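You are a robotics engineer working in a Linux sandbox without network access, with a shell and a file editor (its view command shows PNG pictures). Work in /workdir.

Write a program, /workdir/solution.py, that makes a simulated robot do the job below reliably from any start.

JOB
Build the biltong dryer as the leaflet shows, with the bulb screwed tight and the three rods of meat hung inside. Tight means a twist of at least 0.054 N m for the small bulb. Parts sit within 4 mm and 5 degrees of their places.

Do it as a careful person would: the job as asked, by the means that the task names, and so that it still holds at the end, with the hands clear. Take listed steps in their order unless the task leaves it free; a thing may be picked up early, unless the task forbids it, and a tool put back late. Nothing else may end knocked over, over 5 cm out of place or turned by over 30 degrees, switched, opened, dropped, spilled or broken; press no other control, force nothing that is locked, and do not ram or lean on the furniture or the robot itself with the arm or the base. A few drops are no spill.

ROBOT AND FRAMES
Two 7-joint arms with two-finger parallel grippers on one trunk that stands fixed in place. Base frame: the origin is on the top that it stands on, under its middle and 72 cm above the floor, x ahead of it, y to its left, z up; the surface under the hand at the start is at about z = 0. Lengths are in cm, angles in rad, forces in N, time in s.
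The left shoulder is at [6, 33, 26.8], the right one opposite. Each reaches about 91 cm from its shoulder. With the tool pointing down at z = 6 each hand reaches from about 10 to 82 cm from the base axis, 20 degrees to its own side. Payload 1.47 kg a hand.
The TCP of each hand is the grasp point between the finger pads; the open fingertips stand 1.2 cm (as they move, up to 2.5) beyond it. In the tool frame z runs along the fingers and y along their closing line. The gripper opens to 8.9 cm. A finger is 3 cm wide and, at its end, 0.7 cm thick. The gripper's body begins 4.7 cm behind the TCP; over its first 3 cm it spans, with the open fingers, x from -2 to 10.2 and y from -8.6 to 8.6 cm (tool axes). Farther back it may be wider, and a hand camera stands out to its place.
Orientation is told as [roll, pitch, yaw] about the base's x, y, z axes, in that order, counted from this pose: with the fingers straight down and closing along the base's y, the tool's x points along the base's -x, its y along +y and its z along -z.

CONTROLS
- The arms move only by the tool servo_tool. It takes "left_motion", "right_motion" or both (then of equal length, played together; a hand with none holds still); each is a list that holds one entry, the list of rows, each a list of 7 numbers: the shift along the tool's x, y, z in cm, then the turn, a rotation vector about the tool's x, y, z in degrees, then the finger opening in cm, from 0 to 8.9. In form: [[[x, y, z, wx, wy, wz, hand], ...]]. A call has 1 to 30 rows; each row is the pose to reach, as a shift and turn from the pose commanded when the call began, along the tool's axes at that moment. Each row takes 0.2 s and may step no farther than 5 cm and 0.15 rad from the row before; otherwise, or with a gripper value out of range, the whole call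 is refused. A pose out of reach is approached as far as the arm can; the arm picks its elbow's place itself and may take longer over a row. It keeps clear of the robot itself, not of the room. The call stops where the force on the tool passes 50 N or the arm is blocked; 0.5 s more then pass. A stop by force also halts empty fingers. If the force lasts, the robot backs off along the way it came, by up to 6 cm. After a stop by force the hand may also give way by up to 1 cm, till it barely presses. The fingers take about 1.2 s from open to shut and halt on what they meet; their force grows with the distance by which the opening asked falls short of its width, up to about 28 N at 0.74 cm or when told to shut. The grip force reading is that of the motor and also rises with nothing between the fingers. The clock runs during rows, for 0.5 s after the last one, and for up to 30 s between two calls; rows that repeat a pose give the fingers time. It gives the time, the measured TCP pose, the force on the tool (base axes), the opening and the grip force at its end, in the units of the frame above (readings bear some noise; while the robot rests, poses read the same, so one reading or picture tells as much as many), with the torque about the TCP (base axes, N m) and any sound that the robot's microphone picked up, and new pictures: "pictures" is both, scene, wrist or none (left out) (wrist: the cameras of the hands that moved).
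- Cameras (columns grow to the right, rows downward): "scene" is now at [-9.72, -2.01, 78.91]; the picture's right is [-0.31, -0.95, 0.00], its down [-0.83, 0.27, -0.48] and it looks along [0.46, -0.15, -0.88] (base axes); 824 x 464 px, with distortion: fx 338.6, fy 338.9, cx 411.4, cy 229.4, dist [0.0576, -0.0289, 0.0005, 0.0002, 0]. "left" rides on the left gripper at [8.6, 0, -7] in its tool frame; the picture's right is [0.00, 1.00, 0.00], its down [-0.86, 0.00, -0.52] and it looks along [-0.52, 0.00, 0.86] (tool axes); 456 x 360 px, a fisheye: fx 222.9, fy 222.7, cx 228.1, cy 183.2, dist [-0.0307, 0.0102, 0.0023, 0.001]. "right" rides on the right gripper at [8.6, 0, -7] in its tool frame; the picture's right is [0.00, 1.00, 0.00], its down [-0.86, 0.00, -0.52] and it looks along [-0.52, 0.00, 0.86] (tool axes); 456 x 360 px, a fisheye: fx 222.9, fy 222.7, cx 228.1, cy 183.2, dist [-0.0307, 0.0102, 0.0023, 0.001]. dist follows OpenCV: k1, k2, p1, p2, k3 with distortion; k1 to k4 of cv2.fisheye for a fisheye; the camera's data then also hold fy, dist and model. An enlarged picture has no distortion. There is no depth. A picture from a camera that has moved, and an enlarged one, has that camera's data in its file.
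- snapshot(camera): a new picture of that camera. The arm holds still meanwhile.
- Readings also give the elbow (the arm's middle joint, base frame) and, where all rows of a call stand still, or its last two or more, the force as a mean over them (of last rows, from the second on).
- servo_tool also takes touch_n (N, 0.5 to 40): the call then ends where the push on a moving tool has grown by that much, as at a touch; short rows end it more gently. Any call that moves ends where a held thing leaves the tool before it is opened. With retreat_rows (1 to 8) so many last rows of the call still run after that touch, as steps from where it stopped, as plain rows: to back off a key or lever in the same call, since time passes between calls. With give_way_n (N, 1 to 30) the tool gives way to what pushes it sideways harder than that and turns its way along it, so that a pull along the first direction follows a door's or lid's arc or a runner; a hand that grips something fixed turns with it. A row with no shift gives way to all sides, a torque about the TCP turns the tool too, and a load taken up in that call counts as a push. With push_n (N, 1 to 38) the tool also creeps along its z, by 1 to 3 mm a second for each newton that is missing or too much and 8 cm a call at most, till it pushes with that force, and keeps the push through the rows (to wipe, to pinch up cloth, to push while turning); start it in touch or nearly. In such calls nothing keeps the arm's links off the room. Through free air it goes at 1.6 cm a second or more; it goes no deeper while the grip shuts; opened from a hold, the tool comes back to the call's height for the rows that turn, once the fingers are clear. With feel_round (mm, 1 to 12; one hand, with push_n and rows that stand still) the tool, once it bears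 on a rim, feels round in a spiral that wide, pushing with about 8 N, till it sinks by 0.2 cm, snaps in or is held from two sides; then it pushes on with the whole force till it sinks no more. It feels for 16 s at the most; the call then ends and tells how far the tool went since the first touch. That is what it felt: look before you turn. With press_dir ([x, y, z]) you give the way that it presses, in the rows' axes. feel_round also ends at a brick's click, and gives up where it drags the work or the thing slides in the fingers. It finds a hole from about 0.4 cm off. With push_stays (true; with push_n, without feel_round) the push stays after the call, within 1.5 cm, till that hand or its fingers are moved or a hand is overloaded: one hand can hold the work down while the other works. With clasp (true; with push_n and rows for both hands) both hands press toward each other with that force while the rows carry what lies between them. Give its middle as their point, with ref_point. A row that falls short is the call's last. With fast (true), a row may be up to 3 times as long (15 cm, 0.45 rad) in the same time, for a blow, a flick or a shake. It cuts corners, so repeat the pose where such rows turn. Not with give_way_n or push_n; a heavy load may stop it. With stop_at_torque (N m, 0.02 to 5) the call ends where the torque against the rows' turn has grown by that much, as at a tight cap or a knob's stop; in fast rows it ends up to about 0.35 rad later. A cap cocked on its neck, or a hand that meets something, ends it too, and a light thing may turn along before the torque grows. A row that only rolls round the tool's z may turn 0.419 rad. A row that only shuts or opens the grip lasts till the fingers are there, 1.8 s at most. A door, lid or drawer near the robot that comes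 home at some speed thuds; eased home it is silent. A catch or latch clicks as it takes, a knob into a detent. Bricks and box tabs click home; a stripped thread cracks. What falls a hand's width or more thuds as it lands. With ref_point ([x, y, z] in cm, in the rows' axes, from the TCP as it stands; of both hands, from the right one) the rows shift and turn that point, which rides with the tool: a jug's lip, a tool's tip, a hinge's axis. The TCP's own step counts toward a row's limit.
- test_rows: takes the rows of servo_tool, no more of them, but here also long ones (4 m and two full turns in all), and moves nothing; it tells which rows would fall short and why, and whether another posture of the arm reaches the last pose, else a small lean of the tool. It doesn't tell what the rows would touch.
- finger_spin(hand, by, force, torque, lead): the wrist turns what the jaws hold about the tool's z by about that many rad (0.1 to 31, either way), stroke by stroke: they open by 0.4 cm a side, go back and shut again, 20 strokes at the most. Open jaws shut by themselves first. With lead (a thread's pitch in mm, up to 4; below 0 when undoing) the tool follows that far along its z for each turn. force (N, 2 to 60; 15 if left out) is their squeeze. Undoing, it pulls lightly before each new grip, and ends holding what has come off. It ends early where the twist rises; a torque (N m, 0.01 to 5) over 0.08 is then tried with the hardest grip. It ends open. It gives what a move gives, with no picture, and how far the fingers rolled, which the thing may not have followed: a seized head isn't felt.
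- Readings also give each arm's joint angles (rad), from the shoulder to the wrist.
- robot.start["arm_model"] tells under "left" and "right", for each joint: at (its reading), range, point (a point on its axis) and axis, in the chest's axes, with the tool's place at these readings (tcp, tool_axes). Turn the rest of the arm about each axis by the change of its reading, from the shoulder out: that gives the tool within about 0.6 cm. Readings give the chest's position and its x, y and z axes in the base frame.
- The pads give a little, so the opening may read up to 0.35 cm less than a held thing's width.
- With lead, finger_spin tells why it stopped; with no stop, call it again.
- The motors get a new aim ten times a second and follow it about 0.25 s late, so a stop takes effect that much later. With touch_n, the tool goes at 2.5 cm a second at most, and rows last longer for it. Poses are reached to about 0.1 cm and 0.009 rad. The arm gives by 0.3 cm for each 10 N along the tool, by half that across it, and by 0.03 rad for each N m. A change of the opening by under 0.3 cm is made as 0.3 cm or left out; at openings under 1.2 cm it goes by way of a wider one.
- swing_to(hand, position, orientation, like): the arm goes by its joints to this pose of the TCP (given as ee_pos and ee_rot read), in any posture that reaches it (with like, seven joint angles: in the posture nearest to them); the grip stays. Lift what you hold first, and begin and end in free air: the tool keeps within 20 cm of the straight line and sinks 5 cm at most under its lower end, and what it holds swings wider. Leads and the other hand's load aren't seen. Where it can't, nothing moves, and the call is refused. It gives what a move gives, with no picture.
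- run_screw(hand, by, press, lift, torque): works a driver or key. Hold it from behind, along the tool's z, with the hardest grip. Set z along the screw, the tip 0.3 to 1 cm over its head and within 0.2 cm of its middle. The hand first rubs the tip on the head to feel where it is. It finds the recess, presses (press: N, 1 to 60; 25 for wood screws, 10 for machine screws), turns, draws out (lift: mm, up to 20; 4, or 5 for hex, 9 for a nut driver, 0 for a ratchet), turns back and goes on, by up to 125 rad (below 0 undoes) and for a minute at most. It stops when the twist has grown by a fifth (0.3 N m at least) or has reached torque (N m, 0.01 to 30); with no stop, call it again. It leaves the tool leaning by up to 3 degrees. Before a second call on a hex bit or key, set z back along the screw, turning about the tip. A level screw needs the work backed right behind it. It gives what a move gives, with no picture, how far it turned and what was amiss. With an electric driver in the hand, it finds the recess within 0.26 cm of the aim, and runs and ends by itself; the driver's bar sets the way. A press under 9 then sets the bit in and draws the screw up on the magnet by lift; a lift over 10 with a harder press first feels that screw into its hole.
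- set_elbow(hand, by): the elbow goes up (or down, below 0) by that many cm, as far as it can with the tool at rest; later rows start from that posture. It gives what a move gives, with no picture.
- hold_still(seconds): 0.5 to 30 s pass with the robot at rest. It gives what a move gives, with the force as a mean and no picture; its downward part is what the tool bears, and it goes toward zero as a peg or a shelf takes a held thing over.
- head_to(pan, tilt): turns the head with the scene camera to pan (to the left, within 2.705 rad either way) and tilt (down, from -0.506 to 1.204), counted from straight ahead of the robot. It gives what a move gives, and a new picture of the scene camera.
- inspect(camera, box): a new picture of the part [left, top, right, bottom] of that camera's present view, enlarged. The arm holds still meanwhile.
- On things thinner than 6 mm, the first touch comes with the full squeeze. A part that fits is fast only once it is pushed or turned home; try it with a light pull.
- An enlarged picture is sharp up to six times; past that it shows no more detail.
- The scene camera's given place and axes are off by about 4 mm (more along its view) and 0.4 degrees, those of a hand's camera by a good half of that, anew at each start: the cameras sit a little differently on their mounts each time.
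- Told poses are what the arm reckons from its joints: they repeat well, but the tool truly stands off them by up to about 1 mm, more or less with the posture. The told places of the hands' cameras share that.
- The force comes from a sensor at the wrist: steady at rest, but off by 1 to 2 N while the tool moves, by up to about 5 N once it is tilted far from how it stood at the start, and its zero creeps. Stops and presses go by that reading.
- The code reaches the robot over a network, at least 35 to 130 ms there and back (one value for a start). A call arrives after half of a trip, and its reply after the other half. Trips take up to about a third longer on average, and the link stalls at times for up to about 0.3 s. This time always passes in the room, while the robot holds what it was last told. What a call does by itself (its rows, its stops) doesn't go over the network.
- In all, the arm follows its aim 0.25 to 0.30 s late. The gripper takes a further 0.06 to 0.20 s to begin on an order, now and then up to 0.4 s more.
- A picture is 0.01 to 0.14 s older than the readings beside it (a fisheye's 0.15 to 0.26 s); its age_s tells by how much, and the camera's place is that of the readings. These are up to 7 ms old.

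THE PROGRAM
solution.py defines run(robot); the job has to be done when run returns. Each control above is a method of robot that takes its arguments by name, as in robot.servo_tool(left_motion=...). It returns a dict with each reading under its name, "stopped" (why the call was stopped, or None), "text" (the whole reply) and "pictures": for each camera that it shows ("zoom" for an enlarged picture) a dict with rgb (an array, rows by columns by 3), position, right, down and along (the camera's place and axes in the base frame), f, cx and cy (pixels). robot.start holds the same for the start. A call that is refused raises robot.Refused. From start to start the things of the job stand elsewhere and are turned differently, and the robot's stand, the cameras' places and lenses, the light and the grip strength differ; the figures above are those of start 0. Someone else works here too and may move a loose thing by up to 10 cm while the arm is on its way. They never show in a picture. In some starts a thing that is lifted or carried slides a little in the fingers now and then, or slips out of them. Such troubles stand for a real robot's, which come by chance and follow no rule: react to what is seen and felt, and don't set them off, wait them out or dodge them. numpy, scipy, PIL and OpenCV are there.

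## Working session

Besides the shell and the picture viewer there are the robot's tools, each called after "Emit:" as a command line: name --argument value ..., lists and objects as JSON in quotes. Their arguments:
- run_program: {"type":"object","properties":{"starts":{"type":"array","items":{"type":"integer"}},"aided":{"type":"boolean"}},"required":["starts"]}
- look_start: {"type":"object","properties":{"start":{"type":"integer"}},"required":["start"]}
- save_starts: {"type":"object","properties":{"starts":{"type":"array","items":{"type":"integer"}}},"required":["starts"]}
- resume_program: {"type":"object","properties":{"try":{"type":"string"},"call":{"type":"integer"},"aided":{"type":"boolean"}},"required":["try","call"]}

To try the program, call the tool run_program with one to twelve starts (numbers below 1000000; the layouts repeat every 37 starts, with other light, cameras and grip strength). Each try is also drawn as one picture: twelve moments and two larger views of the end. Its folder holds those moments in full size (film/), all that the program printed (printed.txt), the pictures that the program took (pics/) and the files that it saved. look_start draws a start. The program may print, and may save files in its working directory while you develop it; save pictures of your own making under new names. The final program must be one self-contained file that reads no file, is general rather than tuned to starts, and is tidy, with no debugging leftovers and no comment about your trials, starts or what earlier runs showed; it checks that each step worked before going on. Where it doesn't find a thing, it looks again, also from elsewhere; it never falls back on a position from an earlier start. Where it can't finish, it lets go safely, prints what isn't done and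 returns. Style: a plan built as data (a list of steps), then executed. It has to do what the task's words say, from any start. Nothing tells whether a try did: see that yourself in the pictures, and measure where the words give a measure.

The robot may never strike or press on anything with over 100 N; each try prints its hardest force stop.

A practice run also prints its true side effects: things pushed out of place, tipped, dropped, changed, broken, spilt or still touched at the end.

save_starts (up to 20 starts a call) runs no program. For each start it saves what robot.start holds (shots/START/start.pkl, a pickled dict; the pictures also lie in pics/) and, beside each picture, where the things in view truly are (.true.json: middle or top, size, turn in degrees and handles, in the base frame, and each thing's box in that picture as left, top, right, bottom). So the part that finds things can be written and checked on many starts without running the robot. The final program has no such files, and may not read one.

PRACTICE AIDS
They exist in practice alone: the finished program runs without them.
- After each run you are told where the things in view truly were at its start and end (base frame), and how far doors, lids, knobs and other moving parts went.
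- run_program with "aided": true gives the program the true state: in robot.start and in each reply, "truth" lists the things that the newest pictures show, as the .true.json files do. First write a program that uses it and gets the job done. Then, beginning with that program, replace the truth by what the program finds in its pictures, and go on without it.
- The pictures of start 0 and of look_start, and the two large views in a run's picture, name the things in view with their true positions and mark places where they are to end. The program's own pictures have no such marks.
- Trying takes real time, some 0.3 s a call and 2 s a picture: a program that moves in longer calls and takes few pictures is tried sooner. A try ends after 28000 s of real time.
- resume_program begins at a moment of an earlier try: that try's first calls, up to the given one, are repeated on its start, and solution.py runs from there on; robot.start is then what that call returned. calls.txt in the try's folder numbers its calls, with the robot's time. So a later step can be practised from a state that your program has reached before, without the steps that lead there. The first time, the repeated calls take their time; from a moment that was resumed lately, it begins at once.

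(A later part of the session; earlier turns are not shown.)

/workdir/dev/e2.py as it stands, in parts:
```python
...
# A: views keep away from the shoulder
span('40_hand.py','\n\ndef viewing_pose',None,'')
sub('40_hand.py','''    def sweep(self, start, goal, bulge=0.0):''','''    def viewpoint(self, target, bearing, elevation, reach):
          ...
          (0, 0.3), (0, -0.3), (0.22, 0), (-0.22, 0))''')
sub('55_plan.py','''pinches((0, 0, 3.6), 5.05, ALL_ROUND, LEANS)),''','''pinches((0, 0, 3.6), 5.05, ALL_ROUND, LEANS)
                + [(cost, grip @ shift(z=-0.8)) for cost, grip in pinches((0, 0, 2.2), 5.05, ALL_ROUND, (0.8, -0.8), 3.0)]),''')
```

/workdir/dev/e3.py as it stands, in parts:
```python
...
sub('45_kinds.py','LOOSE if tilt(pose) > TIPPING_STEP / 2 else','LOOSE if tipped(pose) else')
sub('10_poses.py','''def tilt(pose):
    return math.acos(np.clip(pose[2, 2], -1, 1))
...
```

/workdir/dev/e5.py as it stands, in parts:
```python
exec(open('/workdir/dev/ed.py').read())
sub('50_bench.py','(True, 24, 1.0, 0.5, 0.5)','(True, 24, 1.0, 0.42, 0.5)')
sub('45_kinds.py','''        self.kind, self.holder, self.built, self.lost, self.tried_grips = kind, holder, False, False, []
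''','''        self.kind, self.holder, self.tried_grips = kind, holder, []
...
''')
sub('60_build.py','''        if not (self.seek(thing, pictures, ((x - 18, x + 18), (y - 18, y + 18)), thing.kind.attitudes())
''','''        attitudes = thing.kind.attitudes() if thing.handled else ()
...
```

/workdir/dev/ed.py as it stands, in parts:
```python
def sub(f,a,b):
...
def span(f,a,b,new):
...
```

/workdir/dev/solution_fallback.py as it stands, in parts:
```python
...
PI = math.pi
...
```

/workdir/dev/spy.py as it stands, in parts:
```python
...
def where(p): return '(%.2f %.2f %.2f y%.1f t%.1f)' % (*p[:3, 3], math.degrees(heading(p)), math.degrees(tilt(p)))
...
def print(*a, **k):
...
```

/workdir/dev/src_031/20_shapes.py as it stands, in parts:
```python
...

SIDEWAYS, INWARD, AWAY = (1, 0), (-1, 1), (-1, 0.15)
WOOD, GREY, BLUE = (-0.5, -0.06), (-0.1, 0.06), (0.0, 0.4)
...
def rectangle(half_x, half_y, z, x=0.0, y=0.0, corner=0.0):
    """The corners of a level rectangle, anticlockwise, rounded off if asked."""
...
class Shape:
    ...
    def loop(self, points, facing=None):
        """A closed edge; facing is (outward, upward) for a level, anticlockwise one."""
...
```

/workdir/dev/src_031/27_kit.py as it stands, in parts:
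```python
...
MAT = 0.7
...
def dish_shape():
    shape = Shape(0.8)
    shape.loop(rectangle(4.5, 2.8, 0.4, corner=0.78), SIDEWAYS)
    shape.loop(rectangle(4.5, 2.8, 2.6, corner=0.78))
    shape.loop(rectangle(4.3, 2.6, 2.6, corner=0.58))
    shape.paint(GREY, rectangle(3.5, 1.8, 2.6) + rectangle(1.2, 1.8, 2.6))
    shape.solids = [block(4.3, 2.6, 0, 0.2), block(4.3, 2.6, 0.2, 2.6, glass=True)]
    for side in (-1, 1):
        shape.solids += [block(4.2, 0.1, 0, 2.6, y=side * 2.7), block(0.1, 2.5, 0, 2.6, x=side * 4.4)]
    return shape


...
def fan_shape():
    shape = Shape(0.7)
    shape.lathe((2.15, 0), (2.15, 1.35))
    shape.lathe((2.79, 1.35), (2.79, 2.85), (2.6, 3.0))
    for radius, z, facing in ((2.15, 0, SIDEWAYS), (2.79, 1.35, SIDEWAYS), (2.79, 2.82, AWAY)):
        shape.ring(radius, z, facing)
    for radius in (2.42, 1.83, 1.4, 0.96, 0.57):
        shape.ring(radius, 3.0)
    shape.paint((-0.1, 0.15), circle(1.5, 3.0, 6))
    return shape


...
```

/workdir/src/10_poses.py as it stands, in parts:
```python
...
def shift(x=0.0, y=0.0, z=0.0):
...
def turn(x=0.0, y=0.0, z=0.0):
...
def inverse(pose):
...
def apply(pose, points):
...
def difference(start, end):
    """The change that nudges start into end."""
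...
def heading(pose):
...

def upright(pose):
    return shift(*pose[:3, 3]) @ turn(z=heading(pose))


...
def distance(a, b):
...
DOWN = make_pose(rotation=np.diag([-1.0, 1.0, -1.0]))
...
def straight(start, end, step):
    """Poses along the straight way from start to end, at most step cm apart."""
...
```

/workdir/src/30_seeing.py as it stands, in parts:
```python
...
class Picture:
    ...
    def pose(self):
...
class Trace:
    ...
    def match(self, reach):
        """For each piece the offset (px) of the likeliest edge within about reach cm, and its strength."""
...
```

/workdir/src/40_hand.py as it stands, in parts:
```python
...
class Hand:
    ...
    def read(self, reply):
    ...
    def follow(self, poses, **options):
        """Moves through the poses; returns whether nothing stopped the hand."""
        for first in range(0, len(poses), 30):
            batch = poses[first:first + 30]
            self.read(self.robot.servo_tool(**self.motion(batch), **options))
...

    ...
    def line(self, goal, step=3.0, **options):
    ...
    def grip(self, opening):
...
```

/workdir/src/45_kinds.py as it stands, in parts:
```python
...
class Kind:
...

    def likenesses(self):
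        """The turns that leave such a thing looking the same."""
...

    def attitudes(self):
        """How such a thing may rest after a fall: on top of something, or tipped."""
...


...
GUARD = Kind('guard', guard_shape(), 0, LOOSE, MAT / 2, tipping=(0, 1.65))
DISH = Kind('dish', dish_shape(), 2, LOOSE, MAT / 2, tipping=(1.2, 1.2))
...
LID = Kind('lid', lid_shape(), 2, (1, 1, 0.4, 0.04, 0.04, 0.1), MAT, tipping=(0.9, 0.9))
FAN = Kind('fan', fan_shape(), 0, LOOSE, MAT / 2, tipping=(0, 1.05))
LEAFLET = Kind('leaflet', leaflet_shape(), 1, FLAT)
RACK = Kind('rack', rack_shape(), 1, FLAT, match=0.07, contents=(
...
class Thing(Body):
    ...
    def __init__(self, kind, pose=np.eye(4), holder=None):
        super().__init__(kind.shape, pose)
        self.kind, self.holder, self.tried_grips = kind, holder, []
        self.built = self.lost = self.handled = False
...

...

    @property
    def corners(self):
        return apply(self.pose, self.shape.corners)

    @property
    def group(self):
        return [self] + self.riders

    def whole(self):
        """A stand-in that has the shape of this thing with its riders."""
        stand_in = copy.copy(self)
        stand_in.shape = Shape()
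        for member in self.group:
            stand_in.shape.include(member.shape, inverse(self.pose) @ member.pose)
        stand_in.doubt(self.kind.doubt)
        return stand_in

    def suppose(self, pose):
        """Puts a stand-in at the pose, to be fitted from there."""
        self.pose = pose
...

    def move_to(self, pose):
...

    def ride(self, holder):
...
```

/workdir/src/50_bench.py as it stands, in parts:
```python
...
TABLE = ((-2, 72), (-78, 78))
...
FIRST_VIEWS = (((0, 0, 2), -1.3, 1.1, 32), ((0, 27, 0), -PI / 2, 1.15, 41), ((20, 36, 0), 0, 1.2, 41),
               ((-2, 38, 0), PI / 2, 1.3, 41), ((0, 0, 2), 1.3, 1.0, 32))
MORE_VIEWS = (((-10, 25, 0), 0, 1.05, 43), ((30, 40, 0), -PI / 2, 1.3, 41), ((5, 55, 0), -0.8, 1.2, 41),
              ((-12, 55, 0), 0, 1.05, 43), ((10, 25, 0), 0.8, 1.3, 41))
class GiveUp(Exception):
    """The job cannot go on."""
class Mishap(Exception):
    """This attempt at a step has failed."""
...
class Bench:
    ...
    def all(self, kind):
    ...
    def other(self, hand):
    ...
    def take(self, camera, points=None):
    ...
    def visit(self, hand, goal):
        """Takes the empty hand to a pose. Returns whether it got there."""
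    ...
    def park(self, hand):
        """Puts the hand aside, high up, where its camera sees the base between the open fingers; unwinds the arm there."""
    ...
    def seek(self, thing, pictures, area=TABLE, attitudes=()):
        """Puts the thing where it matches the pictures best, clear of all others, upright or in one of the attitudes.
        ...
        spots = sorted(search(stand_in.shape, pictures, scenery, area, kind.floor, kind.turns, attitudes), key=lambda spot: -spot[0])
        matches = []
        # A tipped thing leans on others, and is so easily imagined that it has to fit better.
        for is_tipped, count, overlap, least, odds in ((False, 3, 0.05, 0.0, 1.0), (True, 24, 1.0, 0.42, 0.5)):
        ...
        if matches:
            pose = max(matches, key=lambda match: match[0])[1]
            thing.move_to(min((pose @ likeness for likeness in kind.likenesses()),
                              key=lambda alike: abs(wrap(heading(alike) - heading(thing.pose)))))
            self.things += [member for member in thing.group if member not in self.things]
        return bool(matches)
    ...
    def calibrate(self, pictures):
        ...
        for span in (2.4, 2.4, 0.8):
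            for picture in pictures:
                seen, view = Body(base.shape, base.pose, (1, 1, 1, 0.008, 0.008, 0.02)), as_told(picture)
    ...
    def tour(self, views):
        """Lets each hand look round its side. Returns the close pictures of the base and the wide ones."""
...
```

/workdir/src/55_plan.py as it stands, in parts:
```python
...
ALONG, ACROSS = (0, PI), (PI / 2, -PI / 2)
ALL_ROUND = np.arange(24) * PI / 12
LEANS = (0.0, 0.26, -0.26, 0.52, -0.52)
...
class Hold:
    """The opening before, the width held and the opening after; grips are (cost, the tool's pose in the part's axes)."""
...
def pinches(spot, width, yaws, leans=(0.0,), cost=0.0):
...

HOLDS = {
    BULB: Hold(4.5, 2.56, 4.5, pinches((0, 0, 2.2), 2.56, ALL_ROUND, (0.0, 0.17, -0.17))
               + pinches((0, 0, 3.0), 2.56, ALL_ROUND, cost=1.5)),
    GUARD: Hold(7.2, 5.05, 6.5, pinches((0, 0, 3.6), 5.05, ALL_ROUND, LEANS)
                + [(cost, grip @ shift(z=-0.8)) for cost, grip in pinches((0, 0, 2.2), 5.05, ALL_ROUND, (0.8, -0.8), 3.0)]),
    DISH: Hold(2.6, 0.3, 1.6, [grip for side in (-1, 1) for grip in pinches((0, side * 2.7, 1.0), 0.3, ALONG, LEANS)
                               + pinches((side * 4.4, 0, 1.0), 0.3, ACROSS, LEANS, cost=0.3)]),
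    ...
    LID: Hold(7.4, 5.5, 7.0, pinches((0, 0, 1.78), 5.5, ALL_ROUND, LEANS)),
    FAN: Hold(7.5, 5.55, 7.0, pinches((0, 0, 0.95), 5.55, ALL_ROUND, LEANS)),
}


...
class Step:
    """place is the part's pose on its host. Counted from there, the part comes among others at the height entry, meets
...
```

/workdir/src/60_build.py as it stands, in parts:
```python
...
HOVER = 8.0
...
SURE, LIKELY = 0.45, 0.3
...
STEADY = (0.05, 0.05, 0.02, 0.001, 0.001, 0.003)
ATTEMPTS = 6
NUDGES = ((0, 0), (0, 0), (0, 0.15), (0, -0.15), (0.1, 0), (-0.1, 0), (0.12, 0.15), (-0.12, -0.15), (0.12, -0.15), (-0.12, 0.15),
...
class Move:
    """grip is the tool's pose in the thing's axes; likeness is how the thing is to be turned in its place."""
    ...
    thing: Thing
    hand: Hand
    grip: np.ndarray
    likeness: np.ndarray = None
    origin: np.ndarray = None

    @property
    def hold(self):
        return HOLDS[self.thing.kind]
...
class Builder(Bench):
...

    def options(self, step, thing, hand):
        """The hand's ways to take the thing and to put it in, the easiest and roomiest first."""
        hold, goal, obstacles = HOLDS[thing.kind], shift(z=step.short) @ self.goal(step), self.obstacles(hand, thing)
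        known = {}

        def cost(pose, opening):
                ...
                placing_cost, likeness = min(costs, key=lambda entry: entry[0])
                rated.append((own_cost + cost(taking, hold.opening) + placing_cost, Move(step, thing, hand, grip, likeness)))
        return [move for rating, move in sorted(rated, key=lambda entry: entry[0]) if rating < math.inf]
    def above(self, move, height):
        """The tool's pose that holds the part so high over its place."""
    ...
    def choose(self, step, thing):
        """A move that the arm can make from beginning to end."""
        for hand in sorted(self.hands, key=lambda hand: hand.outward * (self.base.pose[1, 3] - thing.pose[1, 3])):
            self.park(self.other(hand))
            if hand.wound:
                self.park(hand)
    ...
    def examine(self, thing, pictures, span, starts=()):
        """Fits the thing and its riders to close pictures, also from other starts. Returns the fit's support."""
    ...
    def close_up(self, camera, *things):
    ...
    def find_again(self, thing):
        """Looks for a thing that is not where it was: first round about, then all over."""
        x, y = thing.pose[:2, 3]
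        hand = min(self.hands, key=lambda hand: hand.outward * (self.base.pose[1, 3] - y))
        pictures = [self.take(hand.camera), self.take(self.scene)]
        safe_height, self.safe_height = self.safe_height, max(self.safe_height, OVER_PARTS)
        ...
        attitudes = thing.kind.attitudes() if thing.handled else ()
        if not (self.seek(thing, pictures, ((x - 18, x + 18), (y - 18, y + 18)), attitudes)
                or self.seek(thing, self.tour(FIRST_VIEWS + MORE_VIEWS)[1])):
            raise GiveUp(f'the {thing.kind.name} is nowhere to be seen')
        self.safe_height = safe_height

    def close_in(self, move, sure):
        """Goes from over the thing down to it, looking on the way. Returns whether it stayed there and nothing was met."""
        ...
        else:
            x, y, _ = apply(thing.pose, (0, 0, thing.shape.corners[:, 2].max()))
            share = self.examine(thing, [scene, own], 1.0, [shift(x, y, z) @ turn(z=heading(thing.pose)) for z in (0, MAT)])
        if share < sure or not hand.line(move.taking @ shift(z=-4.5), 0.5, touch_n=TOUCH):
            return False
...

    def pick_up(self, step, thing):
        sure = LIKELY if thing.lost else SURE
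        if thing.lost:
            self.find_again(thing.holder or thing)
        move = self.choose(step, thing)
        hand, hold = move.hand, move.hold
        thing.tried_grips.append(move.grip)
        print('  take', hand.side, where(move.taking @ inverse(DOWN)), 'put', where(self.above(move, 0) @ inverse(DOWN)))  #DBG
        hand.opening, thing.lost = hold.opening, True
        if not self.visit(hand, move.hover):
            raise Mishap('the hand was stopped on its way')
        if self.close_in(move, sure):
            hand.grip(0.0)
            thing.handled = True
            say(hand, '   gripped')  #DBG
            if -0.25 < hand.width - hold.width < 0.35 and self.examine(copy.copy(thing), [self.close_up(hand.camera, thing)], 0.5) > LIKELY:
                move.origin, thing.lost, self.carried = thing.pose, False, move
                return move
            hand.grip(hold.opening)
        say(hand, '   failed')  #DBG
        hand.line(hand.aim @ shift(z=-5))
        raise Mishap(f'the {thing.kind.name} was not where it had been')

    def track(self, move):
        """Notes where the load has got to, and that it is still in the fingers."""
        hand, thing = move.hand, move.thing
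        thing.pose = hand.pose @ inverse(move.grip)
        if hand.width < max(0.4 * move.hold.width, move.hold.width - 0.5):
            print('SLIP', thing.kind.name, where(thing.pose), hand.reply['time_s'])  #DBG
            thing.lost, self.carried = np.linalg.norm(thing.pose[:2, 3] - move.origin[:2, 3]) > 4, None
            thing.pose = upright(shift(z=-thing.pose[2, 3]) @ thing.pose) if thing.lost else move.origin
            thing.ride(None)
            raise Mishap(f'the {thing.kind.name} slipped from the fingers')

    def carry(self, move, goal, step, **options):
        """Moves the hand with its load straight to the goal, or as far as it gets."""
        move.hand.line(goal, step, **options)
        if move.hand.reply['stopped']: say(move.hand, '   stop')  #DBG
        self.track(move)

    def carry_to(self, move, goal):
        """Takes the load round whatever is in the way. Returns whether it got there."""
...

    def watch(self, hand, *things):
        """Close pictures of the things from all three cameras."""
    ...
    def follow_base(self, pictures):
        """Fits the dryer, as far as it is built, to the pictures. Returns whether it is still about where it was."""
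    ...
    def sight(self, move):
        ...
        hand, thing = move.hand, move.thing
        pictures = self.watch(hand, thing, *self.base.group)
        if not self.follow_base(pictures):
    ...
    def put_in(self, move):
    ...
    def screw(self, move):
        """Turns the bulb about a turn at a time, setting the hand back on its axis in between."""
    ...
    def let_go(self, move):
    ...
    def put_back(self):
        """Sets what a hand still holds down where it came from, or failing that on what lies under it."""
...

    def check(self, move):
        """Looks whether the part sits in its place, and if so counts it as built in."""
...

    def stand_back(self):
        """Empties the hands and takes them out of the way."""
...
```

View /workdir/pics/a.png

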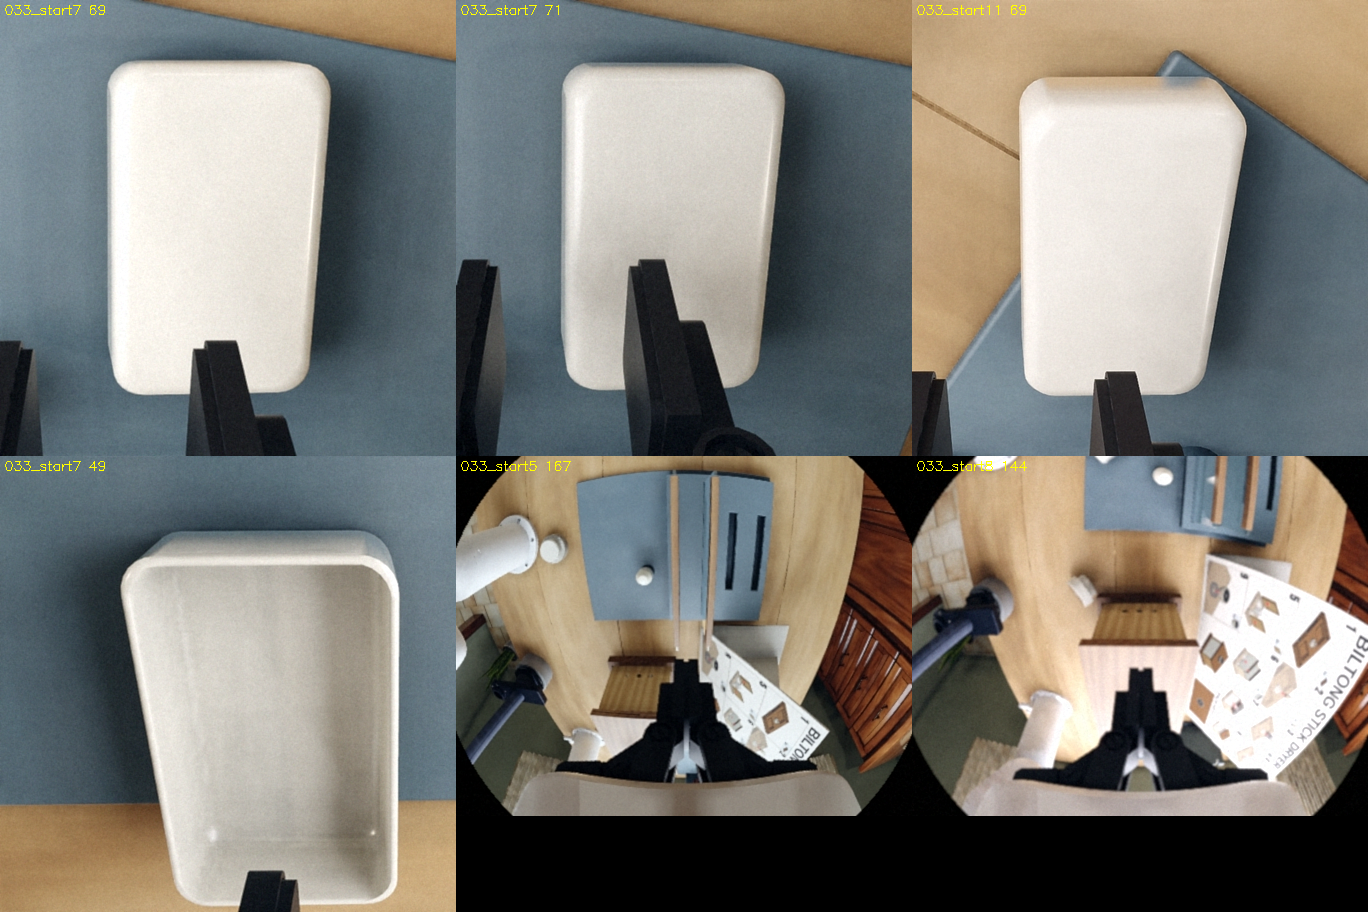

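```bash
cd /workdir; cp -r src dev/src_033
cat > dev/e6.py <<'EOF'
exec(open('/workdir/dev/ed.py').read())
sub('10_poses.py','''def upright(pose):''','''def upside_down(pose):
    return pose[2, 2] < -0.3


def upright(pose):''')
# shapes from below
sub('20_shapes.py','SIDEWAYS, INWARD, AWAY = (1, 0), (-1, 1), (-1, 0.15)','SIDEWAYS, INWARD, AWAY, DOWNWARD = (1, 0), (-1, 1), (-1, 0.15), (0, -1)')
sub('27_kit.py','''    shape.loop(rectangle(4.5, 2.8, 0.4, corner=0.78), SIDEWAYS)
''','''    shape.loop(rectangle(4.3, 2.6, 0, corner=0.6), (-1, -0.3))
    shape.loop(rectangle(4.5, 2.8, 0.4, corner=0.78), SIDEWAYS)
''')
sub('27_kit.py','''    for radius, z, facing in ((2.15, 0, SIDEWAYS), (2.79, 1.35, SIDEWAYS), (2.79, 2.82, AWAY)):
''','''    for radius, z, facing in ((2.15, 0, SIDEWAYS), (2.15, 0, DOWNWARD), (2.79, 1.35, SIDEWAYS), (2.79, 1.35, DOWNWARD),
                              (2.79, 2.82, AWAY)):
''')
# kinds
span('45_kinds.py','    def likenesses(self):','    def attitudes(self):','''    @property
    def top(self):
        return shift(z=self.shape.corners[:, 2].max())

    @property
    def flip(self):
        """The change that stands such a thing on its head, or back on its feet."""
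        return self.top @ turn(y=PI)

    def likenesses(self):
        """The turns that leave such a thing looking the same."""
        count = self.turns or 24
        return [turn(z=2 * PI * k / count) for k in range(count)]

    def nearest_alike(self, pose, other):
        """Of the poses that look like this one, the one turned most like the other."""
        return min((pose @ likeness for likeness in self.likenesses()), key=lambda alike: np.linalg.norm(difference(alike, other)[3:]))

''')
sub('45_kinds.py','tipping=(0, 1.05))\nLEAFLET','tipping=(0, PI))\nLEAFLET')
sub('45_kinds.py','self.kind, self.holder, self.tried_grips = kind, holder, []','self.kind, self.holder, self.tried_grips, self.searches = kind, holder, [], 0')
# seek
span('50_bench.py','''            pose = max(matches, key=lambda match: match[0])[1]''','            self.things +=','''            thing.move_to(kind.nearest_alike(max(matches, key=lambda match: match[0])[1], thing.pose))
''')
sub('50_bench.py','''        matches = []
        # A tipped''','''        twins = [other.pose @ kind.top for other in self.all(kind) if other is not thing]
        spots = [(score, pose) for score, pose in spots if all(distance(pose @ kind.top, twin) > 3 for twin in twins)]
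        matches = []
        # A tipped''')
# rows never exceed the limits
sub('40_hand.py','''        """Moves through the poses; returns whether nothing stopped the hand."""
''','''        """Moves through the poses; returns whether nothing stopped the hand."""
        poses = [row for start, end in zip([self.aim, *poses], poses) for row in straight(start, end, 4.8)]
''')
# plan
sub('55_plan.py','''HOLDS = {''','''def steep_pinches(spot, width):
    """Grips for a round thing that lies on its side."""
    return [(cost, grip @ shift(z=-1.1)) for cost, grip in pinches(spot, width, ALL_ROUND, (0.8, -0.8, 1.05, -1.05), 3.0)]


def from_below(kind, grips):
    return [(cost, kind.flip @ grip) for cost, grip in grips]


HOLDS = {''')
span('55_plan.py','''    GUARD: Hold(''','    DISH: Hold','''    GUARD: Hold(7.2, 5.05, 6.5, pinches((0, 0, 3.6), 5.05, ALL_ROUND, LEANS) + steep_pinches((0, 0, 2.2), 5.05)),
''')
sub('55_plan.py','''    FAN: Hold(7.5, 5.55, 7.0, pinches((0, 0, 0.95), 5.55, ALL_ROUND, LEANS)),
}
''','''    FAN: Hold(7.5, 5.55, 7.0, pinches((0, 0, 0.95), 5.55, ALL_ROUND, LEANS) + steep_pinches((0, 0, 0.5), 5.55)),
}
UNDERSIDES = {
    DISH: Hold(7.6, 5.55, 7.0, from_below(DISH, pinches((0, 0, 0.8), 5.55, ALONG, LEANS))),
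    FAN: Hold(6.5, 4.3, 5.8, from_below(FAN, pinches((0, 0, 1.85), 4.3, ALL_ROUND, LEANS))),
}
HANDOVER = (36.0, 0.0, 32.0)
''')
# builder
span('60_build.py','''    hand: Hand
    grip''','''    @property
    def taking''','''    hand: Hand
    hold: Hold
    grip: np.ndarray
    likeness: np.ndarray = None
    origin: np.ndarray = None

''')
sub('60_build.py','''        hold, goal, obstacles = HOLDS[thing.kind], shift(z=step.short) @ self.goal(step), self.obstacles(hand, thing)
        known = {}
''','''        hold = UNDERSIDES[thing.kind] if upside_down(thing.pose) else HOLDS[thing.kind]
        goal, obstacles, known = shift(z=step.short) @ self.goal(step), self.obstacles(hand, thing), {}
''')
sub('60_build.py','Move(step, thing, hand, grip, likeness)','Move(step, thing, hand, hold, grip, likeness)')
sub('60_build.py','''        for hand in sorted(self.hands, key=lambda hand: hand.outward * (self.base.pose[1, 3] - thing.pose[1, 3])):
            self.park(self.other(hand))
''','''        for hand in [self.other(self.carried.hand)] if self.carried else self.nearest_first(thing):
            if not self.carried:
                self.park(self.other(hand))
''')
sub('60_build.py','''    def options(self, step''','''    def nearest_first(self, thing):
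        return sorted(self.hands, key=lambda hand: hand.outward * (self.base.pose[1, 3] - thing.pose[1, 3]))

    def options(self, step''')
span('60_build.py','''        """Looks for a thing that is not where it was''','''        pictures = [self.take(hand.camera), self.take(self.scene)]''','''        """Looks for a thing that is not where it was: round about, and all over if that fails or keeps misleading.
        A thing that has been in the fingers may have fallen over, and a round one may have rolled far."""
        (x, y), hand = thing.pose[:2, 3], self.nearest_first(thing)[0]
''')
span('60_build.py','''        if not (self.seek(thing, pictures, ((x - 18''','''        self.safe_height = safe_height
''','''        thing.searches += 1
        if not (thing.searches % 3 and self.seek(thing, pictures, ((x - 18, x + 18), (y - 18, y + 18)), attitudes)):
            pictures = self.tour(FIRST_VIEWS + MORE_VIEWS)[1] + pictures
            if not self.seek(thing, pictures, TABLE, () if thing.kind.turns else attitudes):
                raise GiveUp(f'the {thing.kind.name} is nowhere to be seen')
''')
sub('60_build.py','''            x, y, _ = apply(thing.pose, (0, 0, thing.shape.corners[:, 2].max()))
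            share = self.examine(thing, [scene, own], 1.0, [shift(x, y, z) @ turn(z=heading(thing.pose)) for z in (0, MAT)])
''','''            x, y = (thing.pose @ thing.kind.top)[:2, 3]
            floors = (0, MAT) if thing.pose[2, 2] > 0.7 else ()
            share = self.examine(thing, [scene, own], 1.0, [shift(x, y, z) @ turn(z=heading(thing.pose)) for z in floors])
''')
span('60_build.py','    def pick_up(self, step, thing):','    def track(self, move):','''    def pick_up(self, step, thing):
        sure = LIKELY if thing.lost else SURE
        move = self.choose(step, thing)
        hand, hold = move.hand, move.hold
        thing.tried_grips.append(move.grip)
        print('  take', hand.side, where(move.taking @ inverse(DOWN)), 'put', where(self.above(move, 0) @ inverse(DOWN)))  #DBG
        hand.opening, thing.lost = hold.opening, True
        if not self.visit(hand, move.hover):
            raise Mishap('the hand was stopped on its way')
        trouble = 'was not where it had been'
        if self.close_in(move, sure):
            hand.grip(0.0)
            thing.handled = True
            say(hand, '   gripped')  #DBG
            seen = self.examine(copy.copy(thing), [self.close_up(hand.camera, thing)], 0.5) > LIKELY
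            if seen and -0.25 < hand.width - hold.width < 0.35:
                move.origin, thing.lost, self.carried = thing.pose, False, move
                return move
            hand.grip(hold.opening)
        elif self.met_bottom(move):
            thing.pose, thing.lost, trouble = thing.pose @ thing.kind.flip, False, 'lies upside down'
        say(hand, '   failed')  #DBG
        hand.line(hand.aim @ shift(z=-5))
        raise Mishap(f'the {thing.kind.name} {trouble}')

    def met_bottom(self, move):
        """Whether a finger that was to go into a fallen dish has been stopped at the height of its rim."""
        return (move.hold is HOLDS[DISH] and move.thing.handled and not self.carried and bool(move.hand.reply['stopped'])
                and 1.1 < distance(move.hand.pose, move.taking) < 2.7)

    def turn_over(self, step, thing):
        """One hand takes the thing by its underside and holds it out sideways; the other takes it from there."""
        sideways = shift(*HANDOVER) @ turn(x=self.nearest_first(thing)[0].outward * PI / 2)
        offer = self.pick_up(Step('hold it out', thing.kind, inverse(self.base.pose) @ sideways, 0, 0), thing)
        if not self.carry_to(offer, self.above(offer, 0)):
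            raise Mishap('the way to the other hand was blocked')
        move = self.pick_up(step, thing)
        move.origin = offer.origin @ thing.kind.flip
        offer.hand.grip(offer.hold.release)
        offer.hand.line(offer.hand.aim @ shift(z=-HOVER), 1.0)
        self.park(offer.hand)
        return move

''')
span('60_build.py','    def watch(self, hand, *things):','        for picture in pictures:','''    def watch(self, *things):
        """Close pictures of the things from all three cameras."""
        pictures = [self.close_up(camera, *things) for camera in (*(hand.camera for hand in self.hands), self.scene)]
''')
sub('60_build.py','self.watch(hand, thing, *self.base.group)','self.watch(thing, *self.base.group)')
span('60_build.py','    def check(self, move):','    def stand_back(self):','''    def sits(self, step, thing, sure):
        """Looks whether the part sits in its place."""
        pictures = self.watch(thing)
        self.follow_base(pictures)
        goal = thing.kind.nearest_alike(self.goal(step), thing.pose)
        last, thing.pose = thing.pose, goal
        thing.lost = self.examine(thing, pictures, 0.5, [last]) < sure
        error = difference(goal, thing.pose)
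        print('   placed', error)  #DBG
        if thing.lost:
            thing.pose = last
        elif np.linalg.norm(error[:3]) < 0.38 and error[2] < 0.26 and np.linalg.norm(error[3:5]) < 0.04:
            thing.pose = goal if step.snug else thing.pose
            return True
        return False

    def attempt(self, step, thing):
        """Clears up after the last attempt, if any, and puts the part in unless a second look shows that it is in."""
        if self.carried:
            self.put_back()
        if self.base.lost:
            self.find_again(self.base)
            self.base.lost = False
        if thing.lost:
            self.find_again(thing.holder or thing)
        if distance(thing.pose, self.goal(step)) < 2:
            for hand in self.hands:
                self.park(hand)
            if self.sits(step, thing, SURE):
                return
        move = self.turn_over(step, thing) if upside_down(thing.pose) else self.pick_up(step, thing)
        self.put_in(move)
        if step.twist:
            self.screw(move)
        self.let_go(move)
        if not self.sits(step, thing, LIKELY):
            raise Mishap(f'the {thing.kind.name} does not sit in its place')

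    def perform(self, step):
        thing = next((thing for thing in self.all(step.kind) if not thing.built), None)
        if not thing:
            raise GiveUp(f'the {step.kind.name} is nowhere to be seen')
        for _ in range(ATTEMPTS):
            try:
                self.attempt(step, thing)
            except Mishap as mishap:
                print(f'{step.name}: {mishap}')
            else:
                thing.built = True
                thing.ride(self.base)
                return
        raise GiveUp('too many attempts have failed')

''')
sub('60_build.py','ATTEMPTS = 6','ATTEMPTS = 8')
EOF
python3 dev/e6.py; grep -n "step.twist\|GiveUp if" src/60_build.py
```

```text
301:            hand.read(self.robot.finger_spin(hand=hand.side, by=6.0, torque=move.step.twist, lead=2.8))
355:        if step.twist:
```

```bash
cd /workdir && ls && ls src dev | head -120 && wc -l src/*.py && cat dev/final.sh dev/y.sh dev/z.sh
```

```text
__pycache__
dev
pics
runs
shots
solution.py
src
start0
tab.py
tab.txt
dev:
basic.py
body.py
body_drop.py
body_drop2.py
drops.py
e1.py
e2.py
e3.py
e4.py
e5.py
e6.py
ed.py
eng.py
errs.py
fake.py
final.sh
grid_body.py
hand0.py
io_.py
kit0.py
mont.py
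probe_data.py
rect.py
rectv.py
refine.py
solution_029.py
solution_fallback.py
spy.py
src_018
src_021
src_024
src_028
src_029
src_031
src_033
st.py
sum.py
t1.py
t10.py
t11.py
t12.py
t13.py
t14.py
t15.py
t16.py
t17.py
t18.py
t19.py
t2.py
t20.py
t21.py
t3.py
t30.py
t31.py
t4.py
t40.py
t41.py
t42.py
t43.py
t44.py
t45.py
t5.py
t6.py
t7.py
t8.py
t9.py
where.py
x.sh
y.sh
z.sh

src:
00_head.py
10_poses.py
20_shapes.py
25_gripper.py
27_kit.py
30_seeing.py
40_hand.py
45_kinds.py
50_bench.py
55_plan.py
60_build.py
90_run.py
   21 src/00_head.py
   86 src/10_poses.py
  132 src/20_shapes.py
   54 src/25_gripper.py
  163 src/27_kit.py
  285 src/30_seeing.py
  206 src/40_hand.py
  118 src/45_kinds.py
  203 src/50_bench.py
   88 src/55_plan.py
  382 src/60_build.py
   13 src/90_run.py
 1751 total
#!/bin/bash
# final build: concatenates the sources without the debug lines
cd /workdir
python3 - <<'PY'
import glob, re
parts = []
for name in sorted(glob.glob('src/*.py')):
    lines = [line for line in open(name).read().split('\n') if not line.rstrip().endswith('#DBG')]
    parts.append('\n'.join(lines).strip('\n'))
open('solution.py', 'w').write('\n\n\n'.join(parts) + '\n')
PY
python3 -m py_compile solution.py && wc solution.py && awk 'length > 130' solution.py | wc -l
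#!/bin/bash
# experiment build: y.sh < body
cd /workdir; cat src/*.py dev/spy.py - > solution.py; python3 -m py_compile solution.py
#!/bin/bash
# step build: z.sh FIRST LAST [run folder to resume from]
cd /workdir; python3 -c "import sys;print(open('dev/body.py').read()%($1,$2,'$3'))" | dev/y.sh
if [ -n "$3" ]; then python3 -c "import pickle;print('resume at call',pickle.load(open('runs/$3/state_%02d.pkl'%$1,'rb'))['calls'])"; fi
```

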